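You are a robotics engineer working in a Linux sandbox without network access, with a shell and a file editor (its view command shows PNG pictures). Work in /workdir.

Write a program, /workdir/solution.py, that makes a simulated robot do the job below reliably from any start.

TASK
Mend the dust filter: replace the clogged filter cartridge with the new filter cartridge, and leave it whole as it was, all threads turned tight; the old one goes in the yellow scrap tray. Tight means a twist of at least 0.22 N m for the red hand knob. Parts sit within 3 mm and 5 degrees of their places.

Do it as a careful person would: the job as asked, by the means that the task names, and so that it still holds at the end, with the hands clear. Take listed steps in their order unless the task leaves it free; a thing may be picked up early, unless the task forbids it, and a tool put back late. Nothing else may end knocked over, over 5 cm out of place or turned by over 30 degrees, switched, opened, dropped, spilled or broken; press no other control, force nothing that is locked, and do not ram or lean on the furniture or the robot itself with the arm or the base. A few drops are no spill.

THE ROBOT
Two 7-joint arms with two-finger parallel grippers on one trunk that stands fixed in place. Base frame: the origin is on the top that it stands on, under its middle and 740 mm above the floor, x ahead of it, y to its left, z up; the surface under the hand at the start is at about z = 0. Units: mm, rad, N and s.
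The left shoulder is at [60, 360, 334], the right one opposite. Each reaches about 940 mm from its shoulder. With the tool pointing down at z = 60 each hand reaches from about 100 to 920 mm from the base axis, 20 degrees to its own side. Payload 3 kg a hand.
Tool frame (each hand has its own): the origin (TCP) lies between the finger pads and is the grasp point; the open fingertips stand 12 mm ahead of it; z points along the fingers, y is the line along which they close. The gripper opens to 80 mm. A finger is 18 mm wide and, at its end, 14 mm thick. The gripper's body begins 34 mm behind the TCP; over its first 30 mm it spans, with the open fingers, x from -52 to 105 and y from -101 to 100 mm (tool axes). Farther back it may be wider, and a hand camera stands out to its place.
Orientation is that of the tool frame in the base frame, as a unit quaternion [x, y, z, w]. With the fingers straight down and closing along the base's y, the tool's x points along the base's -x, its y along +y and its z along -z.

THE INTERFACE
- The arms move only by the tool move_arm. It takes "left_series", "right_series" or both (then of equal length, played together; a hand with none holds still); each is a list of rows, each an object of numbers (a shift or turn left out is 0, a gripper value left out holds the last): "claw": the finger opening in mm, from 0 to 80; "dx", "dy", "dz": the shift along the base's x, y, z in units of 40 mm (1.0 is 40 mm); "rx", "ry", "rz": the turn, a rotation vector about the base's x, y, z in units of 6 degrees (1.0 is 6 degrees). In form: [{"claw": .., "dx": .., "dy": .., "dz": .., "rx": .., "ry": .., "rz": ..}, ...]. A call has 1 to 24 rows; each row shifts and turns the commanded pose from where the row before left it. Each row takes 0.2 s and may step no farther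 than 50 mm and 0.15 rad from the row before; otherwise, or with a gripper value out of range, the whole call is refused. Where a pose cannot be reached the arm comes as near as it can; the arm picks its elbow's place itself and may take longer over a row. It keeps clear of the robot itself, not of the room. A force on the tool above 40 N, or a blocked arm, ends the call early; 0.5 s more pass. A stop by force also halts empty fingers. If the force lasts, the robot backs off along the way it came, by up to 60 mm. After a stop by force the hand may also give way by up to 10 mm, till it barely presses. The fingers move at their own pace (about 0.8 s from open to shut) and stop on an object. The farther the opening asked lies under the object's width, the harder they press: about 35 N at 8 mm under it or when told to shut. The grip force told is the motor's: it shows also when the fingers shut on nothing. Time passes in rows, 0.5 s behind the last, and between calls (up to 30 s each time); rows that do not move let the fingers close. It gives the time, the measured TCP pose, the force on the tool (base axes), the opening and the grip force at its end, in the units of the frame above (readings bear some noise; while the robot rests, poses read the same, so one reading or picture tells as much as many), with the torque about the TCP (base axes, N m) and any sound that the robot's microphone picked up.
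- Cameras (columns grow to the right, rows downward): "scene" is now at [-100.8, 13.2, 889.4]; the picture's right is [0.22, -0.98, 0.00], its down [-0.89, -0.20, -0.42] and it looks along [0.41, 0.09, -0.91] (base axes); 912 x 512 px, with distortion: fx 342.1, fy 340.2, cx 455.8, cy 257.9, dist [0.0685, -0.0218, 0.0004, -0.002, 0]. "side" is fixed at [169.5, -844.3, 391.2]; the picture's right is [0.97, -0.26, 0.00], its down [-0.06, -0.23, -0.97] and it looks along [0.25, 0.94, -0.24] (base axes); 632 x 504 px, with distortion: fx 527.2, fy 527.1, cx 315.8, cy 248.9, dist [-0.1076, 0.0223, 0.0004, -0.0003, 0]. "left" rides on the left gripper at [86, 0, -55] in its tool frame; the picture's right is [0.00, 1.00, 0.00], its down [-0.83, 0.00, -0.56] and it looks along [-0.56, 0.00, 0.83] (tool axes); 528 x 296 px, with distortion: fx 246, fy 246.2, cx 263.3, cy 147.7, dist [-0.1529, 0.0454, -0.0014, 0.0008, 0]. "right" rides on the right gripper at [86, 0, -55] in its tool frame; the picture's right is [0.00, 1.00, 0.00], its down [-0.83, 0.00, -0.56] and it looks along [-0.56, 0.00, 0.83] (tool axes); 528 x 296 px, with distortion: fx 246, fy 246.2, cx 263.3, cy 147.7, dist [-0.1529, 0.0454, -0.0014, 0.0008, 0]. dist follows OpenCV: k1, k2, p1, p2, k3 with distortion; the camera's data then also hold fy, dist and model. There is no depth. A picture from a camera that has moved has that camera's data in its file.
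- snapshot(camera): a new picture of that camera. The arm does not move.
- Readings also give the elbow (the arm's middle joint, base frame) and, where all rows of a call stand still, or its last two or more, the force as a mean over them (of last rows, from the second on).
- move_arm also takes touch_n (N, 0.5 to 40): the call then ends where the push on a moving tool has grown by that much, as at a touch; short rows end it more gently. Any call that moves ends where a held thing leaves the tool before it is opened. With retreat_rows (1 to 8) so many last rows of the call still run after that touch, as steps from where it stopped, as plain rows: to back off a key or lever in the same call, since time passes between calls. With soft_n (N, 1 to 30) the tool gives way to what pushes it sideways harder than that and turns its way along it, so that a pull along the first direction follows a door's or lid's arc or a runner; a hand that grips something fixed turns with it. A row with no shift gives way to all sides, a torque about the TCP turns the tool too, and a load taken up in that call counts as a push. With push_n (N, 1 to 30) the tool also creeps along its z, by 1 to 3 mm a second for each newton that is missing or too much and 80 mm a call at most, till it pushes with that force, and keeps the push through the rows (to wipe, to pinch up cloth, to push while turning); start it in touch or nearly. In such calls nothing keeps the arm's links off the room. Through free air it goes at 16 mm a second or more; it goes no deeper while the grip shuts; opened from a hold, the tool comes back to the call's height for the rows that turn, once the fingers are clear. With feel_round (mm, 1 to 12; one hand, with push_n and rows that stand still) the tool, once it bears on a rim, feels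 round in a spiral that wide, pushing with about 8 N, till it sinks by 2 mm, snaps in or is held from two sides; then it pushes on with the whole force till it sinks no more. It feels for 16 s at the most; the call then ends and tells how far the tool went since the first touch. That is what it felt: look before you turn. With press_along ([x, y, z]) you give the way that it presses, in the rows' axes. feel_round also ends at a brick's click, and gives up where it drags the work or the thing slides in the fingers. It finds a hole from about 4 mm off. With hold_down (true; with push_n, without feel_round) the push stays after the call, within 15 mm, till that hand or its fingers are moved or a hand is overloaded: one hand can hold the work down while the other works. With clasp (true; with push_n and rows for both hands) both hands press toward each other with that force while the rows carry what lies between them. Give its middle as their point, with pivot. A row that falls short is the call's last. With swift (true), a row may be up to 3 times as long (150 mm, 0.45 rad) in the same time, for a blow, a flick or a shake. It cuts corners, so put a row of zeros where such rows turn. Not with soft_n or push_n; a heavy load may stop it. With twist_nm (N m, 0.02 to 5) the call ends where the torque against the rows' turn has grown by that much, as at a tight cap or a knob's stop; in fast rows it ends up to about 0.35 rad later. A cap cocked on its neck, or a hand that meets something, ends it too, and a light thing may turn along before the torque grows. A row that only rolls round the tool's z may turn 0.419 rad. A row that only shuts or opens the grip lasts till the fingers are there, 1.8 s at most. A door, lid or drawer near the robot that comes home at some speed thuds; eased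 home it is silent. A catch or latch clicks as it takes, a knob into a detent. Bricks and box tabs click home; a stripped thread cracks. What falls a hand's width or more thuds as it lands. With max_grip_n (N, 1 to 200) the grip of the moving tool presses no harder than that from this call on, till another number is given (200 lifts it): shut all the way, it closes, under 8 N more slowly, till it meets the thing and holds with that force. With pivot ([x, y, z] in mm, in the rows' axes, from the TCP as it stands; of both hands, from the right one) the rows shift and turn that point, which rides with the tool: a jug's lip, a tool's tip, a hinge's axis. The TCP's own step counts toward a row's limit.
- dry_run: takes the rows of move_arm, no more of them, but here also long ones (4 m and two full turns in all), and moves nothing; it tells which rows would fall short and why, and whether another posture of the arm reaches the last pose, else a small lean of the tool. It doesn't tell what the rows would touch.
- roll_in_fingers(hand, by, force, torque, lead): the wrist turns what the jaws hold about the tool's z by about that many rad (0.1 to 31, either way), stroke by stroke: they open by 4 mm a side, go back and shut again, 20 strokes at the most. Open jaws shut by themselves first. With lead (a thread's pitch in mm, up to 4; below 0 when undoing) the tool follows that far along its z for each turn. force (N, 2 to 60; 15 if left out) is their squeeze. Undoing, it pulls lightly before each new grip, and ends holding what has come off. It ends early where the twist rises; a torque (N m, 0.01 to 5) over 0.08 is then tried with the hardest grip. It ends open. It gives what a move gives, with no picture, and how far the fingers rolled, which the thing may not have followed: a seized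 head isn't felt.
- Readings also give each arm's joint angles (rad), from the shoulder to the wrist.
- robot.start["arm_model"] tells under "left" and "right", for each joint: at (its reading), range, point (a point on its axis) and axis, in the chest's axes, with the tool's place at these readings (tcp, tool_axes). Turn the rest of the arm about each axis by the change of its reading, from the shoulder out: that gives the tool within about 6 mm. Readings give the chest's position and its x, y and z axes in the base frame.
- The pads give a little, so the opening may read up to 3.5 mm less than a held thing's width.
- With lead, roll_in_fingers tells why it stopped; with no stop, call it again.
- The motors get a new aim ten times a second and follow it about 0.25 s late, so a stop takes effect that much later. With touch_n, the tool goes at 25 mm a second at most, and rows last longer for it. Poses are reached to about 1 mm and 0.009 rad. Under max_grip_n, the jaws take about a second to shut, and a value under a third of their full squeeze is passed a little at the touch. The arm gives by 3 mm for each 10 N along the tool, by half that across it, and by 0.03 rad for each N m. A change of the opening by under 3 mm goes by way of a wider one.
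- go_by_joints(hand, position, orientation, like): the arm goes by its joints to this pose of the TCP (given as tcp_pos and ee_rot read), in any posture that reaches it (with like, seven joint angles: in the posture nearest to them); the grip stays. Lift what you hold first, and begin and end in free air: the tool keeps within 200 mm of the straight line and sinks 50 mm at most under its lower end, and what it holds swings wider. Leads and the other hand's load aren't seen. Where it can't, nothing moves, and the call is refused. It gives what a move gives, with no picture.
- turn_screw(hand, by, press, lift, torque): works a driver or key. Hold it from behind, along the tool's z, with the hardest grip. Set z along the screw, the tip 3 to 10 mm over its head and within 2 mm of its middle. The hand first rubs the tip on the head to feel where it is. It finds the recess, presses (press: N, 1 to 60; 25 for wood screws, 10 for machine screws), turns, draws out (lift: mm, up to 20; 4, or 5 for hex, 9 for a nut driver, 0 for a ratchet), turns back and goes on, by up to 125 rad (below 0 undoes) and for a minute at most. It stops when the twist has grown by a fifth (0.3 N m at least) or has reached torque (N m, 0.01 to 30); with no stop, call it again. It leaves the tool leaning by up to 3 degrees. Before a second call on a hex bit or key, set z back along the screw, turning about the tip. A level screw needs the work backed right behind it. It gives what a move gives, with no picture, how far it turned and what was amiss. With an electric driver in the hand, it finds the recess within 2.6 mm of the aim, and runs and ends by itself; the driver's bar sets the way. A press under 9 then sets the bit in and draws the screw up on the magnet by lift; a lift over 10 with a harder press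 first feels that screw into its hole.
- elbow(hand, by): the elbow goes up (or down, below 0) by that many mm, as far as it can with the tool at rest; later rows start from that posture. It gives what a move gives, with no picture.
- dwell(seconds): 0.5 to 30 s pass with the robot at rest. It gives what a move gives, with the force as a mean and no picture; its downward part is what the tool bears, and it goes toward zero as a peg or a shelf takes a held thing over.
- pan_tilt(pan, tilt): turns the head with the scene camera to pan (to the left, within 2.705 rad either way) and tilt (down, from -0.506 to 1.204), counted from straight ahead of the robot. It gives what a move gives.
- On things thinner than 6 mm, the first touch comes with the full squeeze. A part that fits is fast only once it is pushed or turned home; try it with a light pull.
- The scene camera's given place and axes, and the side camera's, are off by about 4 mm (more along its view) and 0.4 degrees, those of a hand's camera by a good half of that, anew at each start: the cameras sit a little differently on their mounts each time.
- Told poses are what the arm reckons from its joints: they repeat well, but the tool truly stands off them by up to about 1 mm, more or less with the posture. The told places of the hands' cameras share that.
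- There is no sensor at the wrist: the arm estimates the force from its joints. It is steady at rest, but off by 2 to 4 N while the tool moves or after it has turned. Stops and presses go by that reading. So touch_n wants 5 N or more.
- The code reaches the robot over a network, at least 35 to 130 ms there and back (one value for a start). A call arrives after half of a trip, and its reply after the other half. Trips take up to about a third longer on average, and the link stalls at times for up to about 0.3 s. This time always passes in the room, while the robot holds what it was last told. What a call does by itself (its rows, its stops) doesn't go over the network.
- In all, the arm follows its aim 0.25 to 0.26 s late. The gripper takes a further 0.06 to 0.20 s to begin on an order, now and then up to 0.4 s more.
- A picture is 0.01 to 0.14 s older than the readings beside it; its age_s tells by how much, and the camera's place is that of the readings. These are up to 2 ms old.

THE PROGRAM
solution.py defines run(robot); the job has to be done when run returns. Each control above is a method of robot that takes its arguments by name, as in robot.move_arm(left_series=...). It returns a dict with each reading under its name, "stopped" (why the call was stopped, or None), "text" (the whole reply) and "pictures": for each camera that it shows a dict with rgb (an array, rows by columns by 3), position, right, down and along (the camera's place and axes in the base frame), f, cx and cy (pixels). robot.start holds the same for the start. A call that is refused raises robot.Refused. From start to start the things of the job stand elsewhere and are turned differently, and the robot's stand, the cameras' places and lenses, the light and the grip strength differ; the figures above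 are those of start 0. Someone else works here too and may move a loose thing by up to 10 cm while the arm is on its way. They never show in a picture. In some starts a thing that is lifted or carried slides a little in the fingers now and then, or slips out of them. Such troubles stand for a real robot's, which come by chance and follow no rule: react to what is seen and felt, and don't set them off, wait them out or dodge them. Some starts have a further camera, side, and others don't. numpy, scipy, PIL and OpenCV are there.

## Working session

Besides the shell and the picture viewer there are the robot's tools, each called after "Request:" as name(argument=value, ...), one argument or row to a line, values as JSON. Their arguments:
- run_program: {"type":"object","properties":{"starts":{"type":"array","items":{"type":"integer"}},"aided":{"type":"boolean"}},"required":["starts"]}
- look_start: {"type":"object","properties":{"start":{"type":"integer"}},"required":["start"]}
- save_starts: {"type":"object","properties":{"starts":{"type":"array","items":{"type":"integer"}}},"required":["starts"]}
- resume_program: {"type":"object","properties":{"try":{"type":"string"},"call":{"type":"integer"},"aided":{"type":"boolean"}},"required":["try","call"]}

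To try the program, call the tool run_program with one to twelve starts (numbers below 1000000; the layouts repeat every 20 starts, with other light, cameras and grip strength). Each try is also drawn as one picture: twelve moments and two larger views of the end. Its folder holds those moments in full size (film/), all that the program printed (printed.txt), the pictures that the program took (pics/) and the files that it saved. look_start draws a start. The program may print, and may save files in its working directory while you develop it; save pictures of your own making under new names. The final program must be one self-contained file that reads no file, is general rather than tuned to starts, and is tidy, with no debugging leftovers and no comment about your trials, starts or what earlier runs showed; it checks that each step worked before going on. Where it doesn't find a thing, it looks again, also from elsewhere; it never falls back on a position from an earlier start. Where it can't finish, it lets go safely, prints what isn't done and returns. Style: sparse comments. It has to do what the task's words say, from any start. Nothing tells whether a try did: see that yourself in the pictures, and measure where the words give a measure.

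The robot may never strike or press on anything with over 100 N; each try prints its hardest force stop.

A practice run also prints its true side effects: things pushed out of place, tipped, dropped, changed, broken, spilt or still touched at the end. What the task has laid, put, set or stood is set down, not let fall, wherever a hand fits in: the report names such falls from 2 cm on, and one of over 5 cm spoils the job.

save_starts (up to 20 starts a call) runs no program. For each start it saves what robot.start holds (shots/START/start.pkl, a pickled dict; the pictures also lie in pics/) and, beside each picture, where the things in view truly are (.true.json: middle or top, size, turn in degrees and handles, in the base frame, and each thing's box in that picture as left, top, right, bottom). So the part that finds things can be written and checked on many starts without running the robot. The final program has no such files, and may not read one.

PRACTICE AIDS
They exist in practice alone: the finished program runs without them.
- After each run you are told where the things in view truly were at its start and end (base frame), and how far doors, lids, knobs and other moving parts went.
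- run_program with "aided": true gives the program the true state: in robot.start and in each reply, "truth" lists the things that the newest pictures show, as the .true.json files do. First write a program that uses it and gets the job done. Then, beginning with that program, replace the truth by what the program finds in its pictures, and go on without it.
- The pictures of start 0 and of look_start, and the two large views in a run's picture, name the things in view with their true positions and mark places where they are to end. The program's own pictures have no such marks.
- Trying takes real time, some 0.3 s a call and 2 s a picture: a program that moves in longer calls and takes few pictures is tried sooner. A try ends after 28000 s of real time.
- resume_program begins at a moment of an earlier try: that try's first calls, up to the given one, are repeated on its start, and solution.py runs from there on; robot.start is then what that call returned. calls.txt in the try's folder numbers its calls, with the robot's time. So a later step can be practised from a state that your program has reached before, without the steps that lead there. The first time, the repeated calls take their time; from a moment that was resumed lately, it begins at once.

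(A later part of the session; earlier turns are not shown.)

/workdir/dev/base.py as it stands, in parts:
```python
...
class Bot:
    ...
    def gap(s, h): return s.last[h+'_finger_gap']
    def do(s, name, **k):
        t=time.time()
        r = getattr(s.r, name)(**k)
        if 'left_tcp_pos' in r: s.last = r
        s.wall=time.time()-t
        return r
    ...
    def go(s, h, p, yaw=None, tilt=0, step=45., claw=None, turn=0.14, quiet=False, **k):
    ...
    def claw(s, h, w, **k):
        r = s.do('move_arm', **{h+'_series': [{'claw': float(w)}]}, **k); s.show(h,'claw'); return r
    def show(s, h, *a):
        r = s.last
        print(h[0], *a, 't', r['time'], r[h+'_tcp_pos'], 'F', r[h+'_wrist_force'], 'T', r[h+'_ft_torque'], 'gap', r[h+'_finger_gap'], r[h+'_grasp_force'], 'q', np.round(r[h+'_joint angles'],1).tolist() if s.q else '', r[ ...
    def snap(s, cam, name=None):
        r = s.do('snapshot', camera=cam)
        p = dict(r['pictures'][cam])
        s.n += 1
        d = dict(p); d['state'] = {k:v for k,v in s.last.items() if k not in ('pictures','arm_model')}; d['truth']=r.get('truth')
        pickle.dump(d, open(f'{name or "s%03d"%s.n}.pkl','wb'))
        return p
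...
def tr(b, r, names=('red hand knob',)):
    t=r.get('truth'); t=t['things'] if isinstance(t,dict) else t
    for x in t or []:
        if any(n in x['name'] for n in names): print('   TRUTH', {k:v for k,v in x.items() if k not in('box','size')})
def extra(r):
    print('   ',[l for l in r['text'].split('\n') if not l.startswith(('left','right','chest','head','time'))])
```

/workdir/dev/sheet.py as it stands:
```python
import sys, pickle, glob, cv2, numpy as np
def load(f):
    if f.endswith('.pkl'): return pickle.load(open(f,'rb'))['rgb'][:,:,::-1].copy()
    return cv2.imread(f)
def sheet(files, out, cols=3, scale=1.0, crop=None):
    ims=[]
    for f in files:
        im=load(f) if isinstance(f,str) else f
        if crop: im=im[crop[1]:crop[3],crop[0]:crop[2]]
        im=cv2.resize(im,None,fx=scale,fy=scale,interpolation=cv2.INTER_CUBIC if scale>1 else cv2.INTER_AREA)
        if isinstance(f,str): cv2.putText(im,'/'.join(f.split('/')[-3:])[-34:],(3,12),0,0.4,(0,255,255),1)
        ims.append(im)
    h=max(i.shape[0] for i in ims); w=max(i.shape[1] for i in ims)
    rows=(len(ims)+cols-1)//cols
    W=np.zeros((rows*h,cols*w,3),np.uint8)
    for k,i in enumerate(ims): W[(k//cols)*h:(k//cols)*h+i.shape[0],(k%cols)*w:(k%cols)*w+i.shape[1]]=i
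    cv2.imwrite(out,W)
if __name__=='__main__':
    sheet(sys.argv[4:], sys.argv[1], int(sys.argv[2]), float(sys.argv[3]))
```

```bash
cd /workdir; d=$(ls -d runs/* | tail -1); head -36 $d/printed.txt | cut -c1-260; python3 dev/sheet.py v/a.png 4 0.85 $d/s0*.pkl
```

```text
r go [0.  0.1] t 274.9 [379.6, -259.7, 220.4] F [-0.2, 1.0, -1.6] T [-0.13, -0.05, 0.01] gap 69.6 0.1 q  
r go [59.7 -0.1] t 277.3 [327.2, 12.8, 200.0] F [-0.2, -3.4, -2.9] T [0.47, 0.04, -0.3] gap 69.6 0.0 q  
r go [60.1 -0. ] t 278.7 [327.3, 10.5, 164.2] F [-0.5, -1.5, -2.3] T [0.15, -0.09, -0.14] gap 69.6 0.1 q  
r go [60.1 -0. ] t 280.1 [326.8, 13.1, 146.7] F [0.7, -0.3, -0.2] T [0.11, 0.22, -0.11] gap 69.6 0.1 q  
r claw t 281.9 [326.9, 12.9, 146.6] F [0.9, -0.5, 0.0] T [0.17, 0.26, -0.06] gap 39.6 34.8 q  
r t 283.2 [326.9, 12.9, 146.6] F [0.8, -0.7, 0.0] T [0.2, 0.27, -0.05] gap 39.6 34.7 q  
r go [59.6  0.1] t 285.1 [327.4, 11.9, 166.0] F [2.4, -1.0, -1.4] T [0.15, -0.02, -0.2] gap 7.6 35.6 q  
r t 286.4 [327.3, 11.9, 166.0] F [2.4, -1.4, -1.2] T [0.17, 0.1, -0.13] gap 7.6 35.2 q  
r go [59.6  0.4] t 287.2 [327.3, 11.9, 166.0] F [1.0, 0.1, -1.6] T [0.21, -0.1, -0.16] gap 7.6 35.1 q  stopped in row 2 (right hand): the force on the tool passed its limit at 40 N (the readings are from after the stop); the commanded pose is now the measured 
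   TRUTH {'name': 'new filter cartridge', 'centre': [254.0, -293.0, 38.0], 'yaw': -88.0, 'tilt': 0, 'foot_top_z': [0.0, 75.0]}
   TRUTH {'name': 'filter bowl', 'centre': [326.0, 12.0, 94.0], 'yaw': -92.0, 'tilt': 0, 'foot_top_z': [40.0, 148.0]}
   TRUTH {'name': 'clogged filter cartridge', 'centre': [327.0, 12.0, 78.0], 'yaw': -90.0, 'tilt': 0, 'foot_top_z': [40.0, 115.0]}
r go [59.5  0.3] t 288.4 [327.3, 11.9, 166.0] F [0.1, 0.0, -1.2] T [0.22, 0.04, -0.09] gap 7.6 35.1 q  stopped in row 1 (right hand): the force on the tool passed its limit at 40 N (the readings are from after the stop); the commanded pose is now the measured 
r go [59.3  0.7] t 289.4 [327.2, 11.8, 166.1] F [-0.6, -2.3, 3.0] T [0.14, 0.1, -0.17] gap 7.6 34.9 q  stopped in row 2 (right hand): the force on the tool passed its limit at 40 N (the readings are from after the stop); the commanded pose is now the measured 
r go [59.3  0.7] t 290.4 [327.2, 11.8, 166.0] F [0.5, 0.7, 0.3] T [0.12, 0.0, -0.2] gap 7.6 35.0 q  stopped in row 2 (right hand): the force on the tool changed by as much as was asked; the commanded pose now lies on the row's line, as far along as the tool go
r claw t 291.9 [327.3, 11.8, 166.0] F [-0.2, 0.4, 0.3] T [-0.07, -0.02, -0.01] gap 70.0 0.1 q  
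r go [59.2  0.3] t 293.5 [190.2, -40.0, 150.5] F [1.1, 0.3, 0.2] T [-0.21, 0.06, -0.02] gap 70.0 0.1 q  
   TRUTH {'name': 'new filter cartridge', 'centre': [254.0, -293.0, 38.0], 'yaw': -88.0, 'tilt': 0, 'foot_top_z': [0.0, 75.0]}
   TRUTH {'name': 'filter bowl', 'centre': [326.0, 12.0, 94.0], 'yaw': -92.0, 'tilt': 0, 'foot_top_z': [40.0, 148.0]}
   TRUTH {'name': 'clogged filter cartridge', 'centre': [327.0, 12.0, 78.0], 'yaw': -90.0, 'tilt': 0, 'foot_top_z': [40.0, 115.0]}
r go [59.3  0. ] t 294.9 [189.8, -39.9, 259.8] F [0.2, -0.2, 0.6] T [-0.1, -0.09, -0.15] gap 70.0 0.0 q  
r go [ 0.1 -0.3] t 297.5 [399.8, -360.0, 350.1] F [0.9, 2.8, 1.7] T [-0.44, 0.04, 0.22] gap 70.0 0.1 q  
left hand would fall short: row 2 (row 2: joint 2, 4 at its end (1 is at the shoulder); short by 210.0 mm and 0.0 rad; no clear posture reaches the last pose from here) ['stopped', 'text', 'left hand would fall short', 'truth', 'pictures']
every row is in reach ['stopped', 'text', 'every row is in reach', 'truth', 'pictures']
l go [-59.9 -55.3] t 300.6 [327.1, 11.8, 299.9] F [1.9, -1.2, 1.7] T [-0.13, -0.3, -0.14] gap 79.9 0.1 q [0.6, 0.4, 0.5, 1.7, -0.2, 2.0, 0.0] 
l go [-60.1 -54.9] t 301.8 [326.3, 12.2, 198.6] F [1.6, 1.0, 0.6] T [-0.19, -0.19, 0.04] gap 79.9 0.0 q [0.6, 0.5, 0.4, 1.8, -0.2, 1.8, 0.1] 
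l go [-60.1 -54.9] t 302.9 [327.7, 12.6, 140.9] F [2.7, -0.1, 2.6] T [-0.31, -0.14, 0.19] gap 79.9 0.0 q [0.6, 0.6, 0.4, 1.8, -0.2, 1.7, 0.1] 
l go [-60.1 -54.7] t 305.0 [327.4, 12.0, 123.8] F [-0.8, -0.3, -0.7] T [0.05, -0.14, -0.22] gap 79.9 0.0 q [0.6, 0.6, 0.4, 1.8, -0.2, 1.7, 0.1] stopped in row 7 (left hand): the force on the tool changed by as much as was asked; the commanded pose now lies on 
l claw t 306.7 [327.5, 11.6, 124.0] F [-0.2, -0.6, 0.5] T [-0.13, -0.22, -0.19] gap 78.5 34.9 q [0.6, 0.6, 0.4, 1.8, -0.2, 1.7, 0.1] 
l t 307.9 [327.5, 11.7, 124.0] F [-0.2, -0.6, 0.6] T [-0.11, -0.24, -0.2] gap 78.5 35.3 q [0.6, 0.6, 0.4, 1.8, -0.2, 1.7, 0.1] 
l go [-60.1 -55. ] t 308.8 [327.1, 11.8, 125.7] F [2.4, -2.7, -1.9] T [0.16, 0.03, -0.22] gap 78.5 34.1 q [0.6, 0.6, 0.4, 1.8, -0.2, 1.7, 0.1] 
l t 310.0 [327.1, 11.8, 125.5] F [-0.3, -0.7, -2.5] T [0.11, 0.04, -0.23] gap 78.5 35.0 q [0.6, 0.6, 0.4, 1.8, -0.2, 1.7, 0.1] 
l go [-59.6 -54.8] t 312.4 [326.5, 12.7, 259.4] F [-1.7, -0.9, -1.6] T [0.14, -0.17, -0.45] gap 78.5 35.1 q [0.6, 0.4, 0.4, 1.8, -0.2, 1.9, 0.0] 
   TRUTH {'name': 'new filter cartridge', 'centre': [254.0, -293.0, 38.0], 'yaw': -88.0, 'tilt': 0, 'foot_top_z': [0.0, 75.0]}
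   TRUTH {'name': 'filter bowl', 'centre': [326.0, 13.0, 230.0], 'yaw': -92.0, 'tilt': 0, 'foot_top_z': [176.0, 284.0]}
   TRUTH {'name': 'clogged filter cartridge', 'centre': [327.0, 12.0, 78.0], 'yaw': -90.0, 'tilt': 0, 'foot_top_z': [40.0, 115.0]}
```

View /workdir/v/a.png

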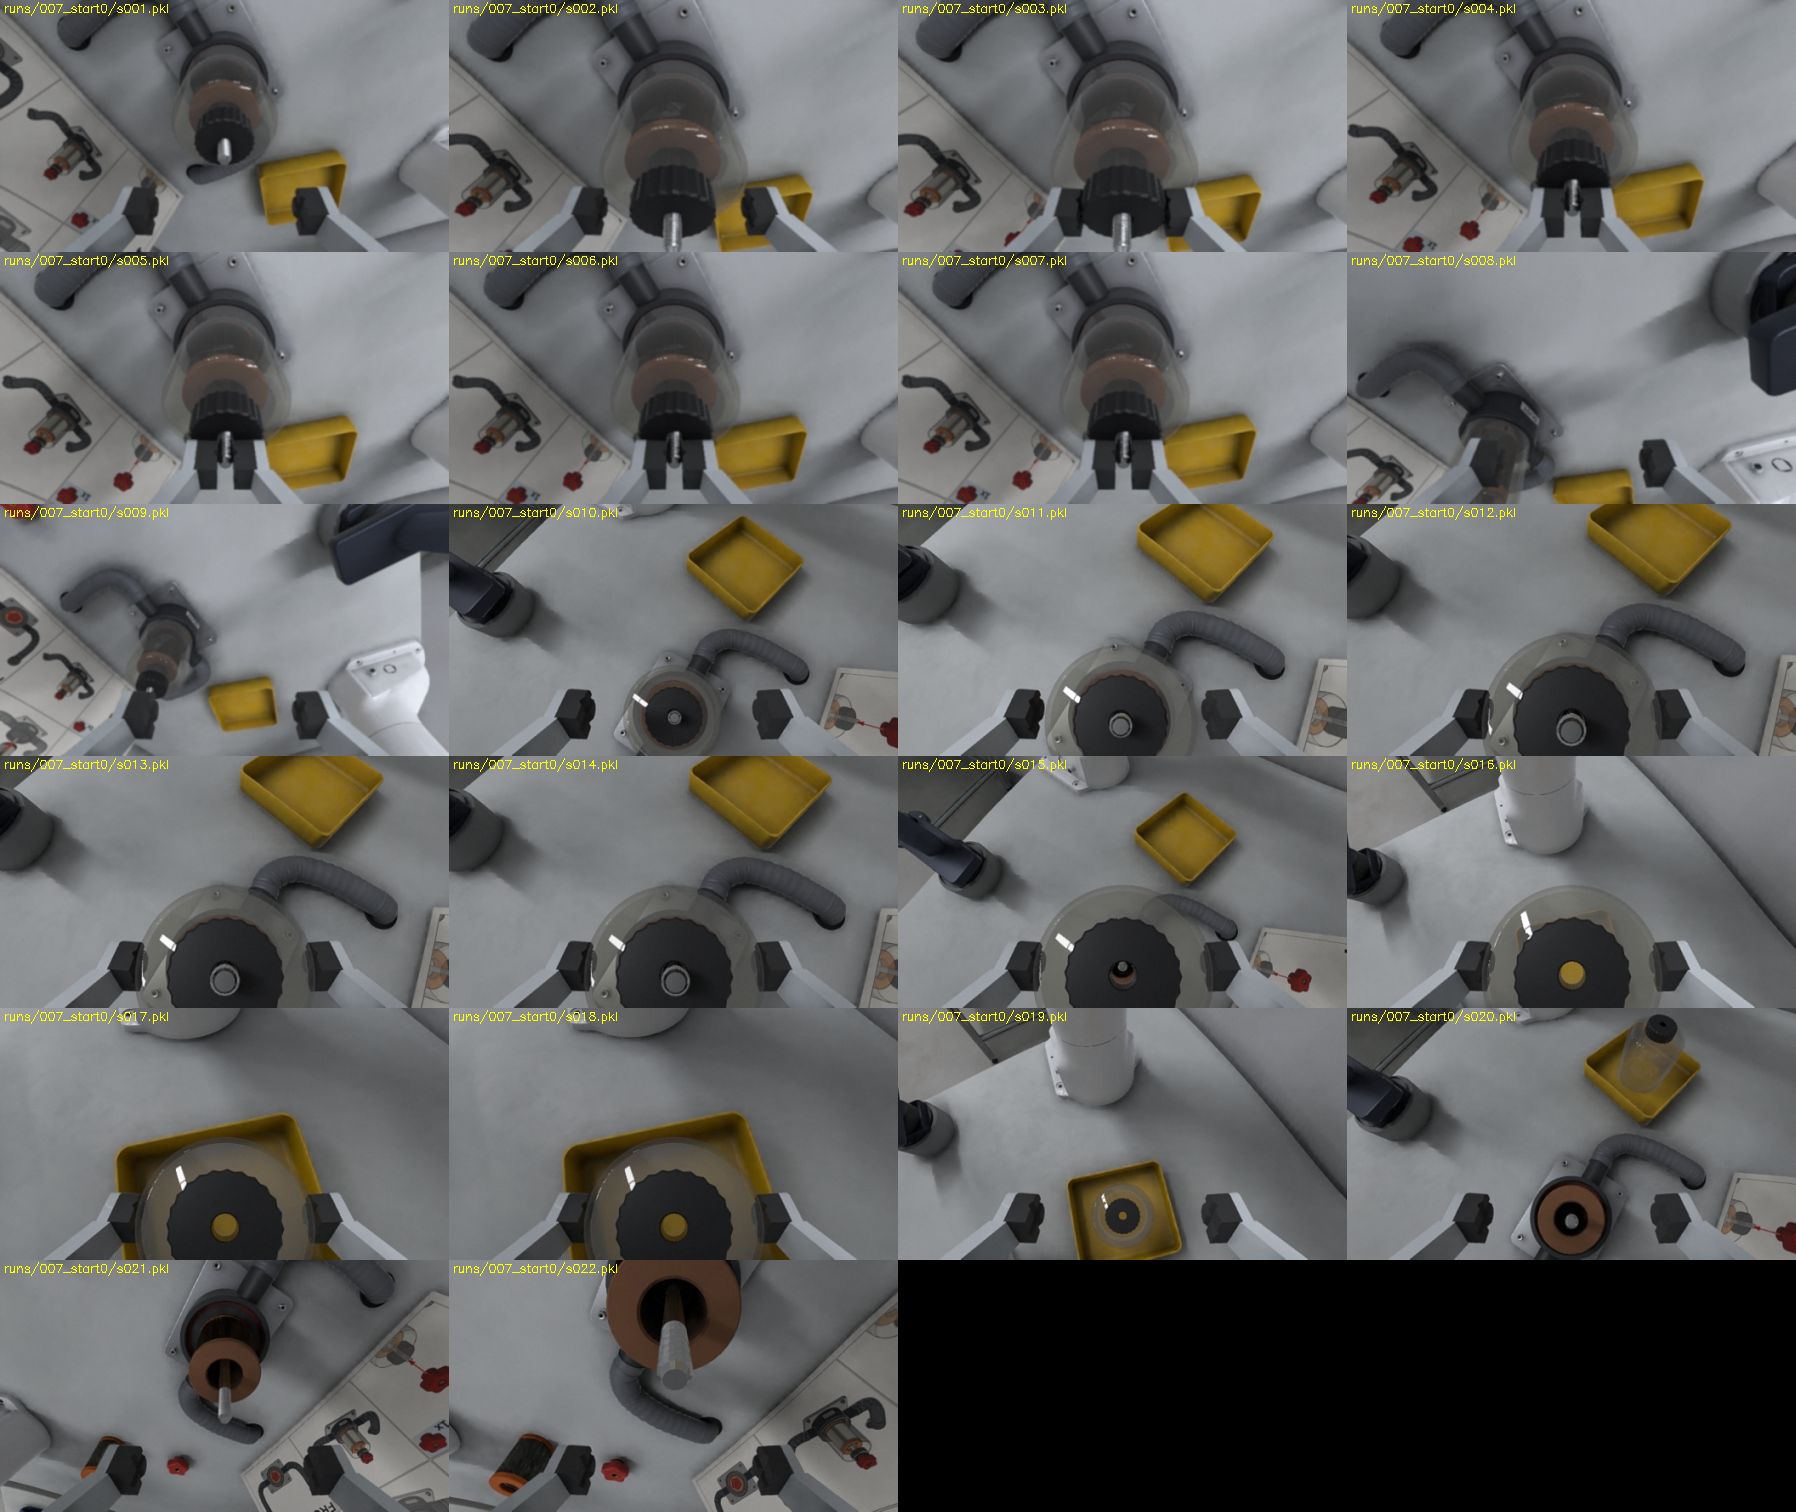

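```bash
cd /workdir; sed -n 38,52p runs/007_start0/calls.txt | tr '\n' ';'; cat > dev/e6.py <<'EOF'
def run(robot):
    b = Bot(robot); h='right'
    c = np.array([327,12,0.])
    ALL=('bowl',)
    b.show(h)
    for i in range(8):
        r=b.do('move_arm',right_series=[dict(dz=2/40),{}, {}]); b.show(h); extra(r)
        tr(b, b.do('snapshot',camera='side'),ALL)
    b.snap(h)
EOF
cat dev/base.py dev/e6.py > solution.py
```

```text
38 274.9 s move_arm;39 277.3 s move_arm;40 277.4 s snapshot;41 278.7 s move_arm;42 280.1 s move_arm;43 280.2 s snapshot;44 281.9 s move_arm;45 282.0 s snapshot;46 283.2 s dwell;47 285.1 s move_arm;48 285.2 s snapshot;49 286.4 s dwell;50 287.2 s move_arm;51 287.4 s snapshot;52 287.5 s snapshot;
```

Request:
resume_program(
  try="007_start0",
  call=46,
  aided=true,
)

```text
start 0: the program ran to its end; ended at 294 s after 17 calls; force stops 0; side effects: df bowl is still touched; picture: runs/008_start0/film.png
truly, at the start (base frame, mm): new filter cartridge middle [254.0, -293.0, 38.0], turned -88.0 degrees; filter bowl middle [327.0, 12.0, 94.0], turned -90.0 degrees; red hand knob middle [327.0, 11.0, 160.0], turned -90.0 degrees; clogged filter cartridge middle [327.0, 12.0, 78.0], turned -90.0 degrees; tray top [316.0, 268.0, 4.0], turned -107.0 degrees; leaflet middle [608.0, -29.0, 133.0], turned -91.0 degrees
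truly, at the end (base frame, mm): new filter cartridge middle [254.0, -293.0, 38.0], turned -88.0 degrees; filter bowl middle [326.0, 12.0, 110.0], turned -90.0 degrees; red hand knob middle [379.0, -261.0, 12.0], turned 179.0 degrees; clogged filter cartridge middle [327.0, 12.0, 78.0], turned -90.0 degrees; tray top [316.0, 268.0, 4.0], turned -107.0 degrees; leaflet middle [608.0, -29.0, 133.0], turned -91.0 degrees; yellow scrap tray middle [316.0, 268.0, 18.0], turned -107.0 degrees
r t 283.2 [326.8, 12.9, 146.5] F [0.8, -0.7, 0.0] T [0.2, 0.27, -0.05] gap 39.6 35.0 q  
r t 284.4 [326.9, 12.8, 148.2] F [0.9, 0.1, -2.3] T [0.21, 0.22, -0.02] gap 39.6 35.1 q  
    []
   TRUTH {'name': 'filter bowl', 'centre': [326.0, 12.0, 96.0], 'yaw': -90.0, 'tilt': 0, 'foot_top_z': [42.0, 150.0]}
r t 285.7 [327.0, 12.9, 149.8] F [1.3, 0.1, -2.4] T [0.2, 0.15, -0.11] gap 39.6 34.8 q  
    []
   TRUTH {'name': 'filter bowl', 'centre': [326.0, 12.0, 97.0], 'yaw': -90.0, 'tilt': 0, 'foot_top_z': [43.0, 152.0]}
r t 287.1 [326.9, 12.6, 152.1] F [1.1, -0.1, -3.0] T [0.19, 0.08, -0.02] gap 39.6 34.5 q  
    []
   TRUTH {'name': 'filter bowl', 'centre': [326.0, 12.0, 100.0], 'yaw': -90.0, 'tilt': 0, 'foot_top_z': [46.0, 154.0]}
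r t 288.4 [326.7, 12.7, 154.1] F [1.1, 0.3, -2.2] T [0.14, 0.14, -0.12] gap 39.6 34.8 q  
    []
   TRUTH {'name': 'filter bowl', 'centre': [326.0, 12.0, 102.0], 'yaw': -90.0, 'tilt': 0, 'foot_top_z': [48.0, 156.0]}
r t 289.8 [326.9, 12.6, 155.8] F [0.9, 0.3, -2.3] T [0.04, 0.18, -0.17] gap 39.6 35.1 q  
    []
   TRUTH {'name': 'filter bowl', 'centre': [326.0, 12.0, 104.0], 'yaw': -90.0, 'tilt': 0, 'foot_top_z': [49.0, 158.0]}
r t 291.1 [326.8, 12.5, 158.3] F [0.9, 0.6, -2.4] T [0.03, 0.15, -0.13] gap 39.6 35.4 q  
    []
   TRUTH {'name': 'filter bowl', 'centre': [326.0, 12.0, 106.0], 'yaw': -90.0, 'tilt': 0, 'foot_top_z': [52.0, 160.0]}
r t 292.5 [327.1, 12.3, 160.0] F [1.1, 0.8, -2.1] T [-0.12, 0.11, -0.2] gap 39.6 34.8 q  
    []
   TRUTH {'name': 'filter bowl', 'centre': [326.0, 12.0, 107.0], 'yaw': -90.0, 'tilt': 0, 'foot_top_z': [53.0, 161.0]}
r t 293.8 [326.9, 12.3, 162.1] F [1.1, 0.6, -2.7] T [-0.09, 0.08, -0.27] gap 39.6 34.7 q  
    []
   TRUTH {'name': 'filter bowl', 'centre': [326.0, 12.0, 110.0], 'yaw': -90.0, 'tilt': 0, 'foot_top_z': [56.0, 164.0]}
```

```bash
cd /workdir; d=$(ls -d runs/* | tail -1); head -36 $d/printed.txt | cut -c1-160
```

```text
r t 283.2 [326.8, 12.9, 146.5] F [0.8, -0.7, 0.0] T [0.2, 0.27, -0.05] gap 39.6 35.0 q  
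r t 284.4 [326.9, 12.8, 148.2] F [0.9, 0.1, -2.3] T [0.21, 0.22, -0.02] gap 39.6 35.1 q  
    []
   TRUTH {'name': 'filter bowl', 'centre': [326.0, 12.0, 96.0], 'yaw': -90.0, 'tilt': 0, 'foot_top_z': [42.0, 150.0]}
r t 285.7 [327.0, 12.9, 149.8] F [1.3, 0.1, -2.4] T [0.2, 0.15, -0.11] gap 39.6 34.8 q  
    []
   TRUTH {'name': 'filter bowl', 'centre': [326.0, 12.0, 97.0], 'yaw': -90.0, 'tilt': 0, 'foot_top_z': [43.0, 152.0]}
r t 287.1 [326.9, 12.6, 152.1] F [1.1, -0.1, -3.0] T [0.19, 0.08, -0.02] gap 39.6 34.5 q  
    []
   TRUTH {'name': 'filter bowl', 'centre': [326.0, 12.0, 100.0], 'yaw': -90.0, 'tilt': 0, 'foot_top_z': [46.0, 154.0]}
r t 288.4 [326.7, 12.7, 154.1] F [1.1, 0.3, -2.2] T [0.14, 0.14, -0.12] gap 39.6 34.8 q  
    []
   TRUTH {'name': 'filter bowl', 'centre': [326.0, 12.0, 102.0], 'yaw': -90.0, 'tilt': 0, 'foot_top_z': [48.0, 156.0]}
r t 289.8 [326.9, 12.6, 155.8] F [0.9, 0.3, -2.3] T [0.04, 0.18, -0.17] gap 39.6 35.1 q  
    []
   TRUTH {'name': 'filter bowl', 'centre': [326.0, 12.0, 104.0], 'yaw': -90.0, 'tilt': 0, 'foot_top_z': [49.0, 158.0]}
r t 291.1 [326.8, 12.5, 158.3] F [0.9, 0.6, -2.4] T [0.03, 0.15, -0.13] gap 39.6 35.4 q  
    []
   TRUTH {'name': 'filter bowl', 'centre': [326.0, 12.0, 106.0], 'yaw': -90.0, 'tilt': 0, 'foot_top_z': [52.0, 160.0]}
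r t 292.5 [327.1, 12.3, 160.0] F [1.1, 0.8, -2.1] T [-0.12, 0.11, -0.2] gap 39.6 34.8 q  
    []
   TRUTH {'name': 'filter bowl', 'centre': [326.0, 12.0, 107.0], 'yaw': -90.0, 'tilt': 0, 'foot_top_z': [53.0, 161.0]}
r t 293.8 [326.9, 12.3, 162.1] F [1.1, 0.6, -2.7] T [-0.09, 0.08, -0.27] gap 39.6 34.7 q  
    []
   TRUTH {'name': 'filter bowl', 'centre': [326.0, 12.0, 110.0], 'yaw': -90.0, 'tilt': 0, 'foot_top_z': [56.0, 164.0]}
```

```bash
cd /workdir; cat > dev/e5.py <<'EOF'
def run(robot):
    b = Bot(robot); h='right'
    c = np.array([327,12,0.])
    ALL=('bowl','clogged')
    for k in range(3):
        b.go(h, c+[0,0,166], step=5); tr(b, b.do('snapshot',camera='side'),('bowl',))
        if b.gap(h)>30: break
        b.claw(h,70); b.go(h, c+[0,0,146], 60, step=5, touch_n=8); b.claw(h,0)
    b.go(h, c+[0,0,290], step=15); b.snap(h); tr(b, b.do('snapshot',camera='side'),('bowl',))
    assert b.gap(h)>30
    b.go(h, [190,-40,290]); b.snap(h)
    b.go(h, [190,-40,120])
    b.go(h, [190,-40,95], step=3, touch_n=6);b.snap(h)
    b.claw(h,70)
    b.go(h, [190,-40,150]); b.snap(h); tr(b, b.do('snapshot',camera='side'),('bowl',))
    b.go(h, [190,-40,260]); b.snap(h)
    b.go(h, [400,-360,350],0)
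    h='left'
    b.go(h, c+[0,0,300], -60,-55,claw=80)
    b.go(h, c+[0,0,200], -60,-55); b.snap(h)
    b.go(h, c+[0,0,140], -60,-55); b.snap(h)
    b.go(h, c+[0,0,104], -60,-55, step=4, touch_n=8); b.snap(h)
    b.claw(h,0); b.snap(h);  b.do('dwell',seconds=0.5); b.show(h)
    b.go(h, c+[0,0,126], -60,-55, step=3); b.snap(h); b.do('dwell',seconds=0.5); b.show(h)
    b.go(h, c+[0,0,260], -60,-55, step=15); b.snap(h); tr(b, b.do('snapshot',camera='side'),('clogged',))
    assert b.gap(h)>30
    b.go(h, [316,268,260], -30,-55); b.snap(h)
    b.go(h, [316,268,90], -30,-55); b.snap(h)
    b.go(h, [316,268,60], -30,-55, step=3, touch_n=6); b.snap(h)
    b.claw(h,80)
    b.go(h, [316,268,260], -30,-55); b.snap(h)
    b.go(h, c+[0,0,200], -60,-55); b.snap(h)
    b.go(h, c+[0,0,200], -60,0); b.snap(h)
    b.go(h, c+[30,-52,200], -60,0)
    b.go(h, c+[30,-52,130], -60,0); b.snap(h)
    b.go(h, c+[30,-52,300], -60,0)
    tr(b, b.do('snapshot',camera='side'),ALL)
    b.go(h, [400,360,350],0)
EOF
cat dev/base.py dev/e5.py > solution.py
```

```text
(no output)
```

Request:
resume_program(
  try="007_start0",
  call=46,
  aided=true,
)

```text
start 0: the program ran to its end; ended at 337 s after 52 calls; force stops 0; side effects: none; picture: runs/009_start0/film.png
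truly, at the start (base frame, mm): new filter cartridge middle [254.0, -293.0, 38.0], turned -88.0 degrees; filter bowl middle [327.0, 12.0, 94.0], turned -90.0 degrees; red hand knob middle [327.0, 11.0, 160.0], turned -90.0 degrees; clogged filter cartridge middle [327.0, 12.0, 78.0], turned -90.0 degrees; tray top [316.0, 268.0, 4.0], turned -107.0 degrees; leaflet middle [608.0, -29.0, 133.0], turned -91.0 degrees
truly, at the end (base frame, mm): new filter cartridge middle [254.0, -293.0, 38.0], turned -88.0 degrees; filter bowl middle [189.0, -40.0, 54.0], turned -90.0 degrees; red hand knob middle [379.0, -261.0, 12.0], turned 179.0 degrees; clogged filter cartridge middle [316.0, 267.0, 42.0], turned -60.0 degrees; yellow scrap tray middle [316.0, 268.0, 18.0], turned -107.0 degrees
.3, 199.9] F [1.5, -0.2, 2.8] T [-0.39, -0.25, 0.03] gap 79.9 0.1 q  
l go [-60.4 -55. ] t 303.9 [326.9, 12.6, 139.4] F [1.6, -0.1, 1.7] T [-0.29, -0.24, 0.09] gap 79.9 0.0 q  
l go [-59.9 -54.9] t 306.4 [326.5, 11.9, 104.4] F [0.4, -1.3, -1.2] T [0.22, -0.12, -0.06] gap 79.9 0.0 q  
l claw t 308.1 [326.5, 11.9, 104.5] F [0.2, -1.4, -0.8] T [0.25, -0.12, -0.14] gap 55.4 34.8 q  
l t 309.4 [326.5, 11.9, 104.5] F [0.4, -1.4, -0.8] T [0.26, -0.1, -0.13] gap 55.4 35.2 q  
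l go [-59.8 -54.8] t 311.6 [327.7, 11.5, 126.7] F [-0.8, -0.8, -1.2] T [0.18, 0.08, -0.21] gap 55.4 34.8 q  
l t 312.8 [327.8, 11.5, 126.6] F [-1.0, -0.5, -1.0] T [0.09, 0.07, -0.21] gap 55.4 34.9 q  
l go [-60.4 -55.2] t 315.2 [326.8, 12.4, 259.3] F [-0.1, -0.3, -0.9] T [-0.03, 0.04, -0.19] gap 55.4 34.8 q  
   TRUTH {'name': 'clogged filter cartridge', 'centre': [327.0, 12.0, 232.0], 'yaw': -91.0, 'tilt': 0, 'foot_top_z': [195.0, 270.0]}
l go [-29.7 -55. ] t 317.3 [315.3, 268.7, 260.4] F [0.0, -0.5, -0.5] T [0.11, -0.18, -0.12] gap 55.4 34.8 q  
l go [-30.3 -55. ] t 318.9 [317.3, 267.8, 89.6] F [-0.4, -1.0, -0.3] T [0.11, -0.01, -0.15] gap 55.4 34.1 q  
l go [-30.2 -55. ] t 321.4 [316.6, 267.7, 68.5] F [0.3, 0.8, 0.6] T [-0.16, 0.05, 0.12] gap 55.4 34.9 q  stopped in row 9 (left hand): the force on the tool changed by as much as was asked; the commanded pose now lies on the row's line, as far along as the tool got
l claw t 322.7 [316.6, 267.8, 68.4] F [0.4, 1.1, -0.3] T [-0.11, 0.12, 0.18] gap 79.9 0.1 q  
l go [-29.8 -54.8] t 324.4 [315.3, 267.4, 260.2] F [-1.0, 0.4, -2.4] T [0.17, 0.15, -0.02] gap 79.9 0.0 q  
l go [-60.3 -55.1] t 327.1 [327.3, 11.8, 200.2] F [-0.3, 0.0, -0.7] T [0.13, -0.06, 0.1] gap 79.9 0.1 q  
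l go [-59.6  -0.1] t 330.0 [327.6, 12.1, 200.4] F [-0.3, 1.5, -1.3] T [-0.04, -0.13, -0.16] gap 79.9 0.1 q  
l go [-60.1  -0.2] t 331.2 [356.7, -40.5, 199.3] F [-1.4, -0.1, -2.1] T [0.27, -0.37, -0.15] gap 79.9 0.1 q  
l go [-60.1   0.3] t 332.3 [357.1, -40.0, 130.4] F [-0.3, 0.1, -1.2] T [0.22, -0.26, -0.26] gap 79.9 0.1 q  
l go [-60.1   0.3] t 333.8 [357.0, -39.8, 299.3] F [-0.2, 0.6, -2.5] T [0.03, -0.16, -0.31] gap 79.9 0.1 q  
   TRUTH {'name': 'filter bowl', 'centre': [189.0, -40.0, 54.0], 'yaw': -90.0, 'tilt': 0, 'foot_top_z': [0.0, 108.0]}
   TRUTH {'name': 'clogged filter cartridge', 'centre': [316.0, 267.0, 42.0], 'yaw': -60.0, 'tilt': 0, 'foot_top_z': [4.0, 79.0]}
l go [ 0.  -0.1] t 336.6 [400.0, 360.2, 350.6] F [-1.3, 0.3, -1.7] T [0.1, 0.01, 0.11] gap 79.9 0.1 q
```

```bash
cd /workdir; d=$(ls -d runs/* | tail -1); head -22 $d/printed.txt | cut -c1-160; python3 dev/sheet.py v/a.png 4 0.85 $d/s0*.pkl
```

```text
r go [60.1  0.1] t 284.6 [326.9, 12.1, 166.7] F [1.0, 0.1, -3.1] T [0.09, 0.16, -0.14] gap 39.6 34.9 q  
   TRUTH {'name': 'filter bowl', 'centre': [326.0, 12.0, 114.0], 'yaw': -90.0, 'tilt': 0, 'foot_top_z': [60.0, 168.0]}
r go [60.1 -0.2] t 287.1 [327.2, 11.3, 289.3] F [0.2, -1.0, -3.5] T [0.08, 0.06, -0.1] gap 39.6 35.1 q  
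   TRUTH {'name': 'filter bowl', 'centre': [326.0, 11.0, 237.0], 'yaw': -90.0, 'tilt': 0, 'foot_top_z': [182.0, 291.0]}
r go [60.   0.1] t 288.8 [189.4, -39.9, 290.1] F [0.5, 0.7, -3.7] T [-0.12, 0.22, -0.2] gap 39.6 35.1 q  
r go [60.  0.] t 290.5 [190.2, -39.4, 120.2] F [0.6, 2.0, -0.2] T [-0.28, 0.26, -0.04] gap 39.6 34.6 q  
r go [60.   0.1] t 292.5 [189.6, -39.4, 106.5] F [1.5, -1.5, 1.4] T [0.05, -0.1, -0.14] gap 39.6 35.1 q  stopped in row 7 (right hand): the force on the tool ch
r claw t 293.9 [189.6, -39.4, 106.4] F [1.8, -0.8, -0.8] T [0.03, 0.01, -0.21] gap 69.6 0.0 q  
r go [60.   0.1] t 294.7 [189.9, -40.3, 150.6] F [1.5, -1.3, -2.0] T [0.28, 0.08, -0.05] gap 69.6 0.2 q  
   TRUTH {'name': 'filter bowl', 'centre': [189.0, -40.0, 54.0], 'yaw': -90.0, 'tilt': 0, 'foot_top_z': [0.0, 108.0]}
r go [59.9  0. ] t 296.2 [190.0, -40.7, 259.8] F [1.1, -2.3, -3.0] T [0.19, 0.04, -0.28] gap 69.6 0.0 q  
r go [-0.  -0.3] t 298.7 [399.5, -359.5, 349.5] F [-0.4, -0.2, 1.3] T [0.23, 0.01, 0.11] gap 69.6 0.1 q  
l go [-59.9 -55. ] t 301.5 [327.3, 12.3, 299.7] F [2.0, -0.6, 0.2] T [-0.1, 0.0, -0.04] gap 79.9 0.0 q  
l go [-59.8 -55.2] t 302.8 [326.8, 11.3, 199.9] F [1.5, -0.2, 2.8] T [-0.39, -0.25, 0.03] gap 79.9 0.1 q  
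l go [-60.4 -55. ] t 303.9 [326.9, 12.6, 139.4] F [1.6, -0.1, 1.7] T [-0.29, -0.24, 0.09] gap 79.9 0.0 q  
l go [-59.9 -54.9] t 306.4 [326.5, 11.9, 104.4] F [0.4, -1.3, -1.2] T [0.22, -0.12, -0.06] gap 79.9 0.0 q  
l claw t 308.1 [326.5, 11.9, 104.5] F [0.2, -1.4, -0.8] T [0.25, -0.12, -0.14] gap 55.4 34.8 q  
l t 309.4 [326.5, 11.9, 104.5] F [0.4, -1.4, -0.8] T [0.26, -0.1, -0.13] gap 55.4 35.2 q  
l go [-59.8 -54.8] t 311.6 [327.7, 11.5, 126.7] F [-0.8, -0.8, -1.2] T [0.18, 0.08, -0.21] gap 55.4 34.8 q  
l t 312.8 [327.8, 11.5, 126.6] F [-1.0, -0.5, -1.0] T [0.09, 0.07, -0.21] gap 55.4 34.9 q  
l go [-60.4 -55.2] t 315.2 [326.8, 12.4, 259.3] F [-0.1, -0.3, -0.9] T [-0.03, 0.04, -0.19] gap 55.4 34.8 q  
   TRUTH {'name': 'clogged filter cartridge', 'centre': [327.0, 12.0, 232.0], 'yaw': -91.0, 'tilt': 0, 'foot_top_z': [195.0, 270.0]}
```

View /workdir/v/a.png

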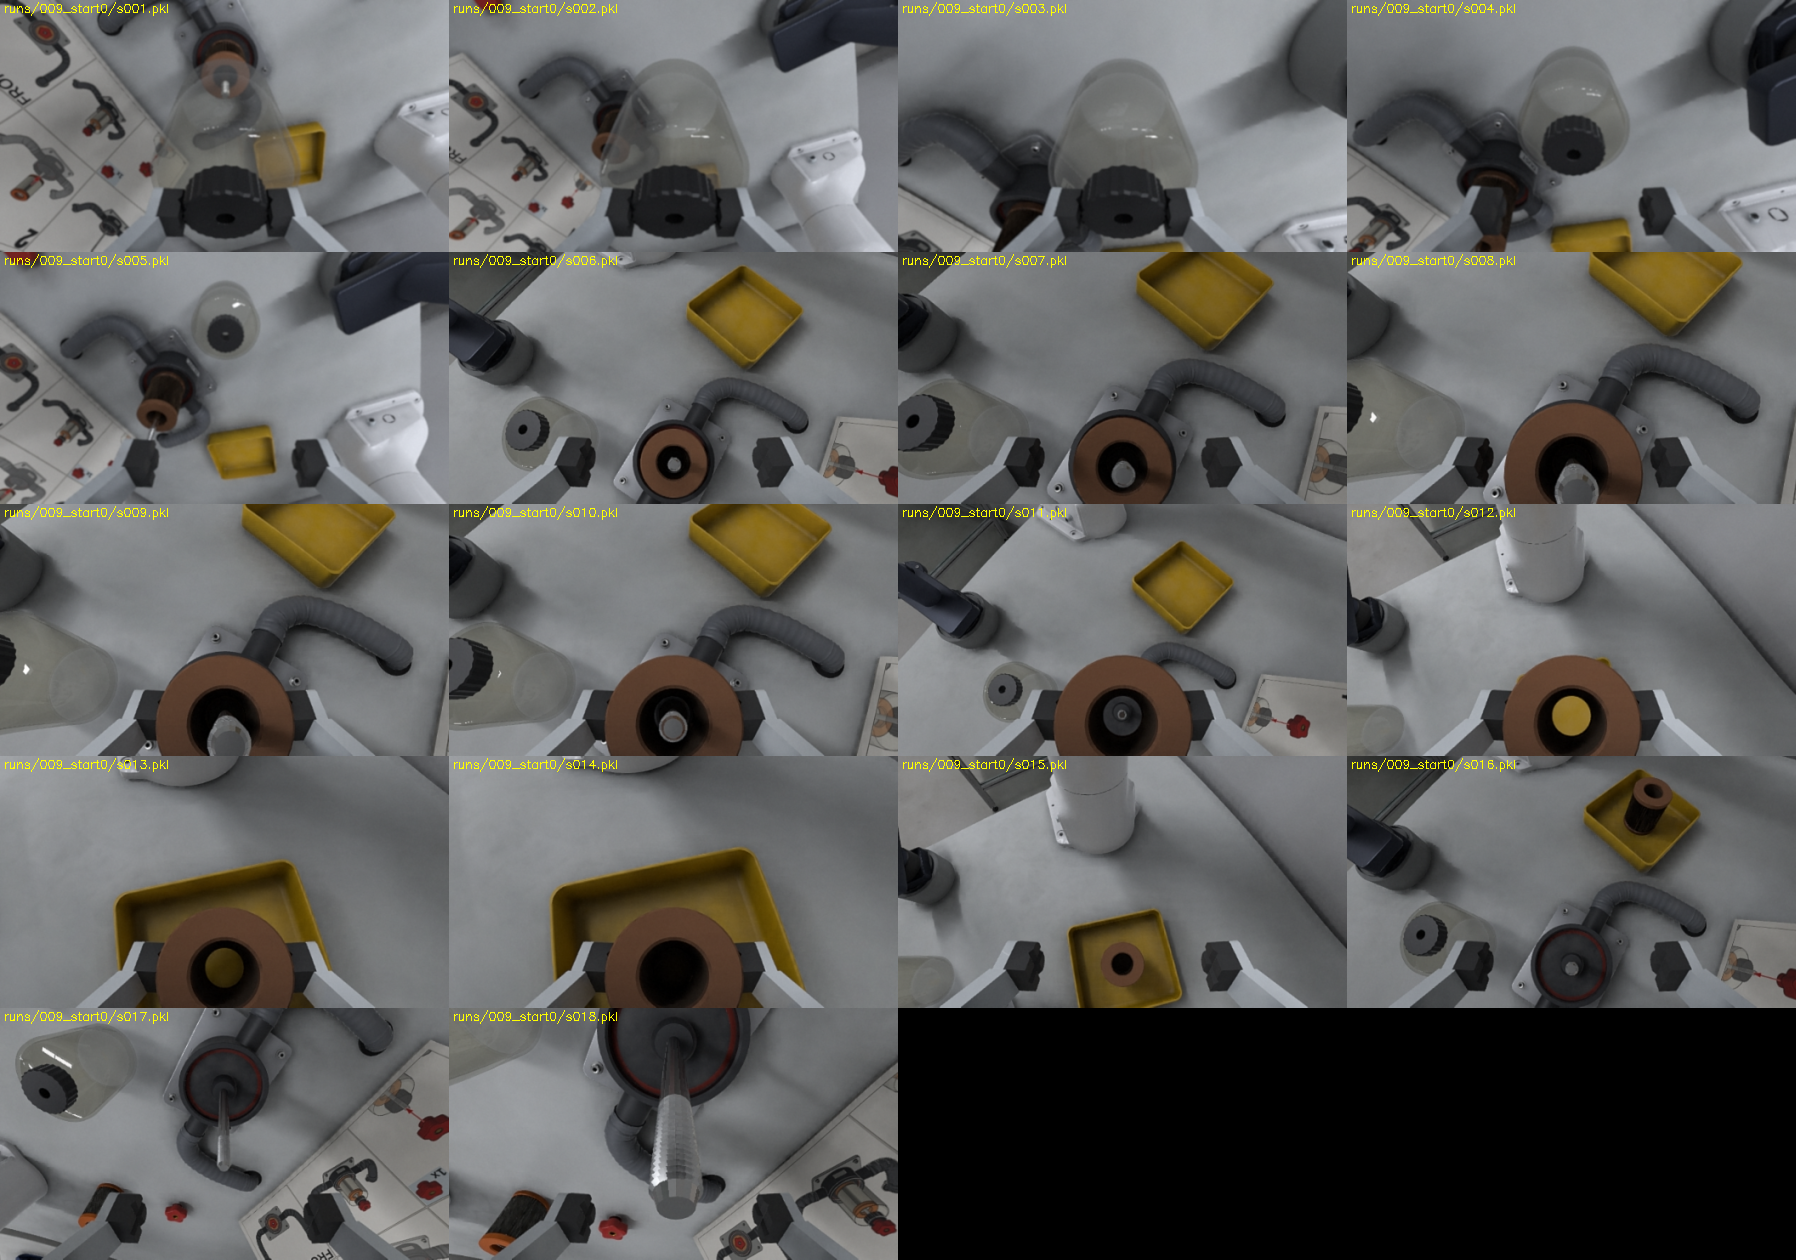

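```bash
cd /workdir
tail -1 runs/009_start0/calls.txt; cat > dev/e7.py <<'EOF'
def run(robot):
    b = Bot(robot); h='right'
    c = np.array([327,12,0.]); n=np.array([254,-293,0.]); k=np.array([379,-261,0.]); w=np.array([189.3,-40,0.])
    b.go(h, n+[0,0,200], 20,-55,claw=80,quiet=True); b.snap(h)
    b.go(h, n+[0,0,110], 20,-55,quiet=True); b.snap(h)
    b.go(h, n+[0,0,64], 20,-55, step=4, touch_n=8); b.claw(h,0); b.snap(h)
    b.go(h, n+[0,0,260], 20,-55,quiet=True); assert b.gap(h)>40
    b.go(h, c+[0,0,260], 54,-55,quiet=True); b.snap(h)
    b.go(h, c+[0,0,135], 54,-55,step=20); b.snap(h)
    b.go(h, c+[0,0,95], 54,-55,step=3,touch_n=8); b.snap(h)
    b.claw(h,80); b.snap(h)
    b.go(h, c+[0,0,260], 54,-55,quiet=True); tr(b, b.do('snapshot',camera='side'),('new',))
    b.go(h, w+[0,0,260], 60,0,quiet=True); b.go(h, w+[0,0,130], 60,0,quiet=True); b.snap(h)
    b.go(h, w+[0,0,105.5], 60,0,step=4,touch_n=8); b.claw(h,0); b.snap(h)
    b.go(h, w+[0,0,290],quiet=True); assert b.gap(h)>30
    b.go(h, c+[0,0,290],quiet=True); b.go(h, c+[0,0,195],step=20); b.snap(h)
    b.go(h, c+[0,0,135],step=3,touch_n=8); b.snap(h)
    b.claw(h,70); b.go(h, c+[0,0,230],quiet=True); tr(b, b.do('snapshot',camera='side'),('bowl','knob'))
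    b.go(h, k+[0,0,230],-1,quiet=True); b.go(h, k+[0,0,50],-1,quiet=True); b.snap(h)
    b.go(h, k+[0,0,18],step=4,touch_n=8); b.claw(h,0); b.snap(h)
    b.go(h, k+[0,0,220],quiet=True); assert b.gap(h)>30
    b.go(h, c+[0,0,220],240,quiet=True); b.snap(h); b.go(h, c+[0,0,192]); b.snap(h)
    b.go(h, c+[0,0,165],step=1.5,touch_n=6); b.snap(h); tr(b, b.do('snapshot',camera='side'))
EOF
cat dev/base.py dev/e7.py > solution.py
```

```text
98 336.6 s move_arm
```

Request:
resume_program(
  try="009_start0",
  call=98,
  aided=true,
)

```text
start 0: the program ran to its end; ended at 395 s after 47 calls; force stops 0; side effects: none; picture: runs/010_start0/film.png
truly, at the start (base frame, mm): new filter cartridge middle [254.0, -293.0, 38.0], turned -88.0 degrees; filter bowl middle [327.0, 12.0, 94.0], turned -90.0 degrees; red hand knob middle [327.0, 11.0, 160.0], turned -90.0 degrees; clogged filter cartridge middle [327.0, 12.0, 78.0], turned -90.0 degrees; tray top [316.0, 268.0, 4.0], turned -107.0 degrees; leaflet middle [608.0, -29.0, 133.0], turned -91.0 degrees
truly, at the end (base frame, mm): new filter cartridge middle [327.0, 11.0, 78.0], turned -52.0 degrees; filter bowl middle [327.0, 12.0, 94.0], turned -90.0 degrees; red hand knob middle [364.0, -185.0, 12.0], turned -82.0 degrees; clogged filter cartridge middle [316.0, 267.0, 42.0], turned -60.0 degrees; leaflet middle [608.0, -29.0, 133.0], turned -91.0 degrees; yellow scrap tray middle [316.0, 268.0, 18.0], turned -107.0 degrees
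r go [ 20.  -54.6] t 343.1 [254.2, -292.8, 63.5] F [0.4, 1.2, 1.6] T [-0.08, -0.15, 0.0] gap 79.5 0.1 q  
r claw t 344.8 [254.2, -292.9, 63.6] F [0.8, 1.1, 1.4] T [-0.12, -0.01, -0.04] gap 54.1 34.5 q  
r go [ 54.  -55.1] t 350.7 [327.1, 12.0, 134.8] F [0.0, 0.8, 0.7] T [-0.12, -0.05, 0.02] gap 53.8 34.1 q  
r go [ 53.8 -55. ] t 354.1 [327.9, 12.6, 103.8] F [1.5, -0.3, 1.1] T [-0.01, -0.17, 0.0] gap 53.8 33.7 q  stopped in row 13 (right hand): the force on the tool changed by as much as was asked; the commanded pose now lies on the row's line, as far along as the tool got
r claw t 355.2 [327.4, 11.9, 103.4] F [1.9, -0.3, -0.5] T [-0.06, 0.1, 0.03] gap 79.9 0.0 q  
   TRUTH {'name': 'new filter cartridge', 'centre': [327.0, 11.0, 78.0], 'yaw': -52.0, 'tilt': 0, 'foot_top_z': [40.0, 115.0]}
r go [59.6  0.1] t 362.4 [189.4, -40.0, 105.5] F [0.6, -0.9, 0.2] T [0.26, 0.06, -0.02] gap 79.9 0.0 q  
r claw t 364.2 [189.4, -40.0, 105.6] F [0.8, -1.0, 1.0] T [0.36, 0.04, -0.06] gap 39.6 33.5 q  
r go [59.7  0.2] t 369.0 [327.1, 12.0, 195.3] F [0.2, -0.7, -0.4] T [0.04, 0.0, 0.06] gap 39.6 34.4 q  
r go [59.7 -0.2] t 373.6 [327.1, 12.6, 145.7] F [1.0, -0.7, 0.4] T [-0.04, 0.16, -0.27] gap 39.6 33.0 q  stopped in row 19 (right hand): the force on the tool changed by as much as was asked; the commanded pose now lies on the row's line, as far along as the tool got
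r claw t 375.0 [327.2, 11.7, 145.7] F [1.1, 0.6, 0.2] T [-0.04, 0.16, -0.23] gap 69.6 0.1 q  
   TRUTH {'name': 'filter bowl', 'centre': [327.0, 12.0, 94.0], 'yaw': -90.0, 'tilt': 0, 'foot_top_z': [40.0, 148.0]}
   TRUTH {'name': 'red hand knob', 'centre': [379.0, -261.0, 12.0], 'yaw': 179.0, 'tilt': 0, 'foot_top_z': [0.0, 24.0]}
r go [-1.1 -0. ] t 382.8 [379.4, -261.5, 18.7] F [-0.9, -0.8, -0.1] T [-0.11, -0.06, 0.1] gap 69.6 0.2 q  
r claw t 384.5 [378.8, -261.7, 18.8] F [-1.0, -0.7, 0.0] T [-0.06, 0.04, 0.14] gap 41.6 35.1 q  
r go [96.6 -0.4] t 391.5 [326.4, 12.1, 191.6] F [0.5, -1.9, -3.7] T [-0.06, -0.07, -0.23] gap 0.0 27.5 q  
r go [96.6 -0.2] t 394.8 [326.9, 12.2, 176.4] F [-1.7, 1.1, 1.2] T [-0.29, -0.07, -0.05] gap 0.0 26.6 q  stopped in row 13 (right hand): the force on the tool changed by as much as was asked; the commanded pose now lies on the row's line, as far along as the tool got
   TRUTH {'name': 'red hand knob', 'centre': [364.0, -185.0, 12.0], 'yaw': -82.0, 'tilt': 0, 'foot_top_z': [0.0, 24.0]}
```

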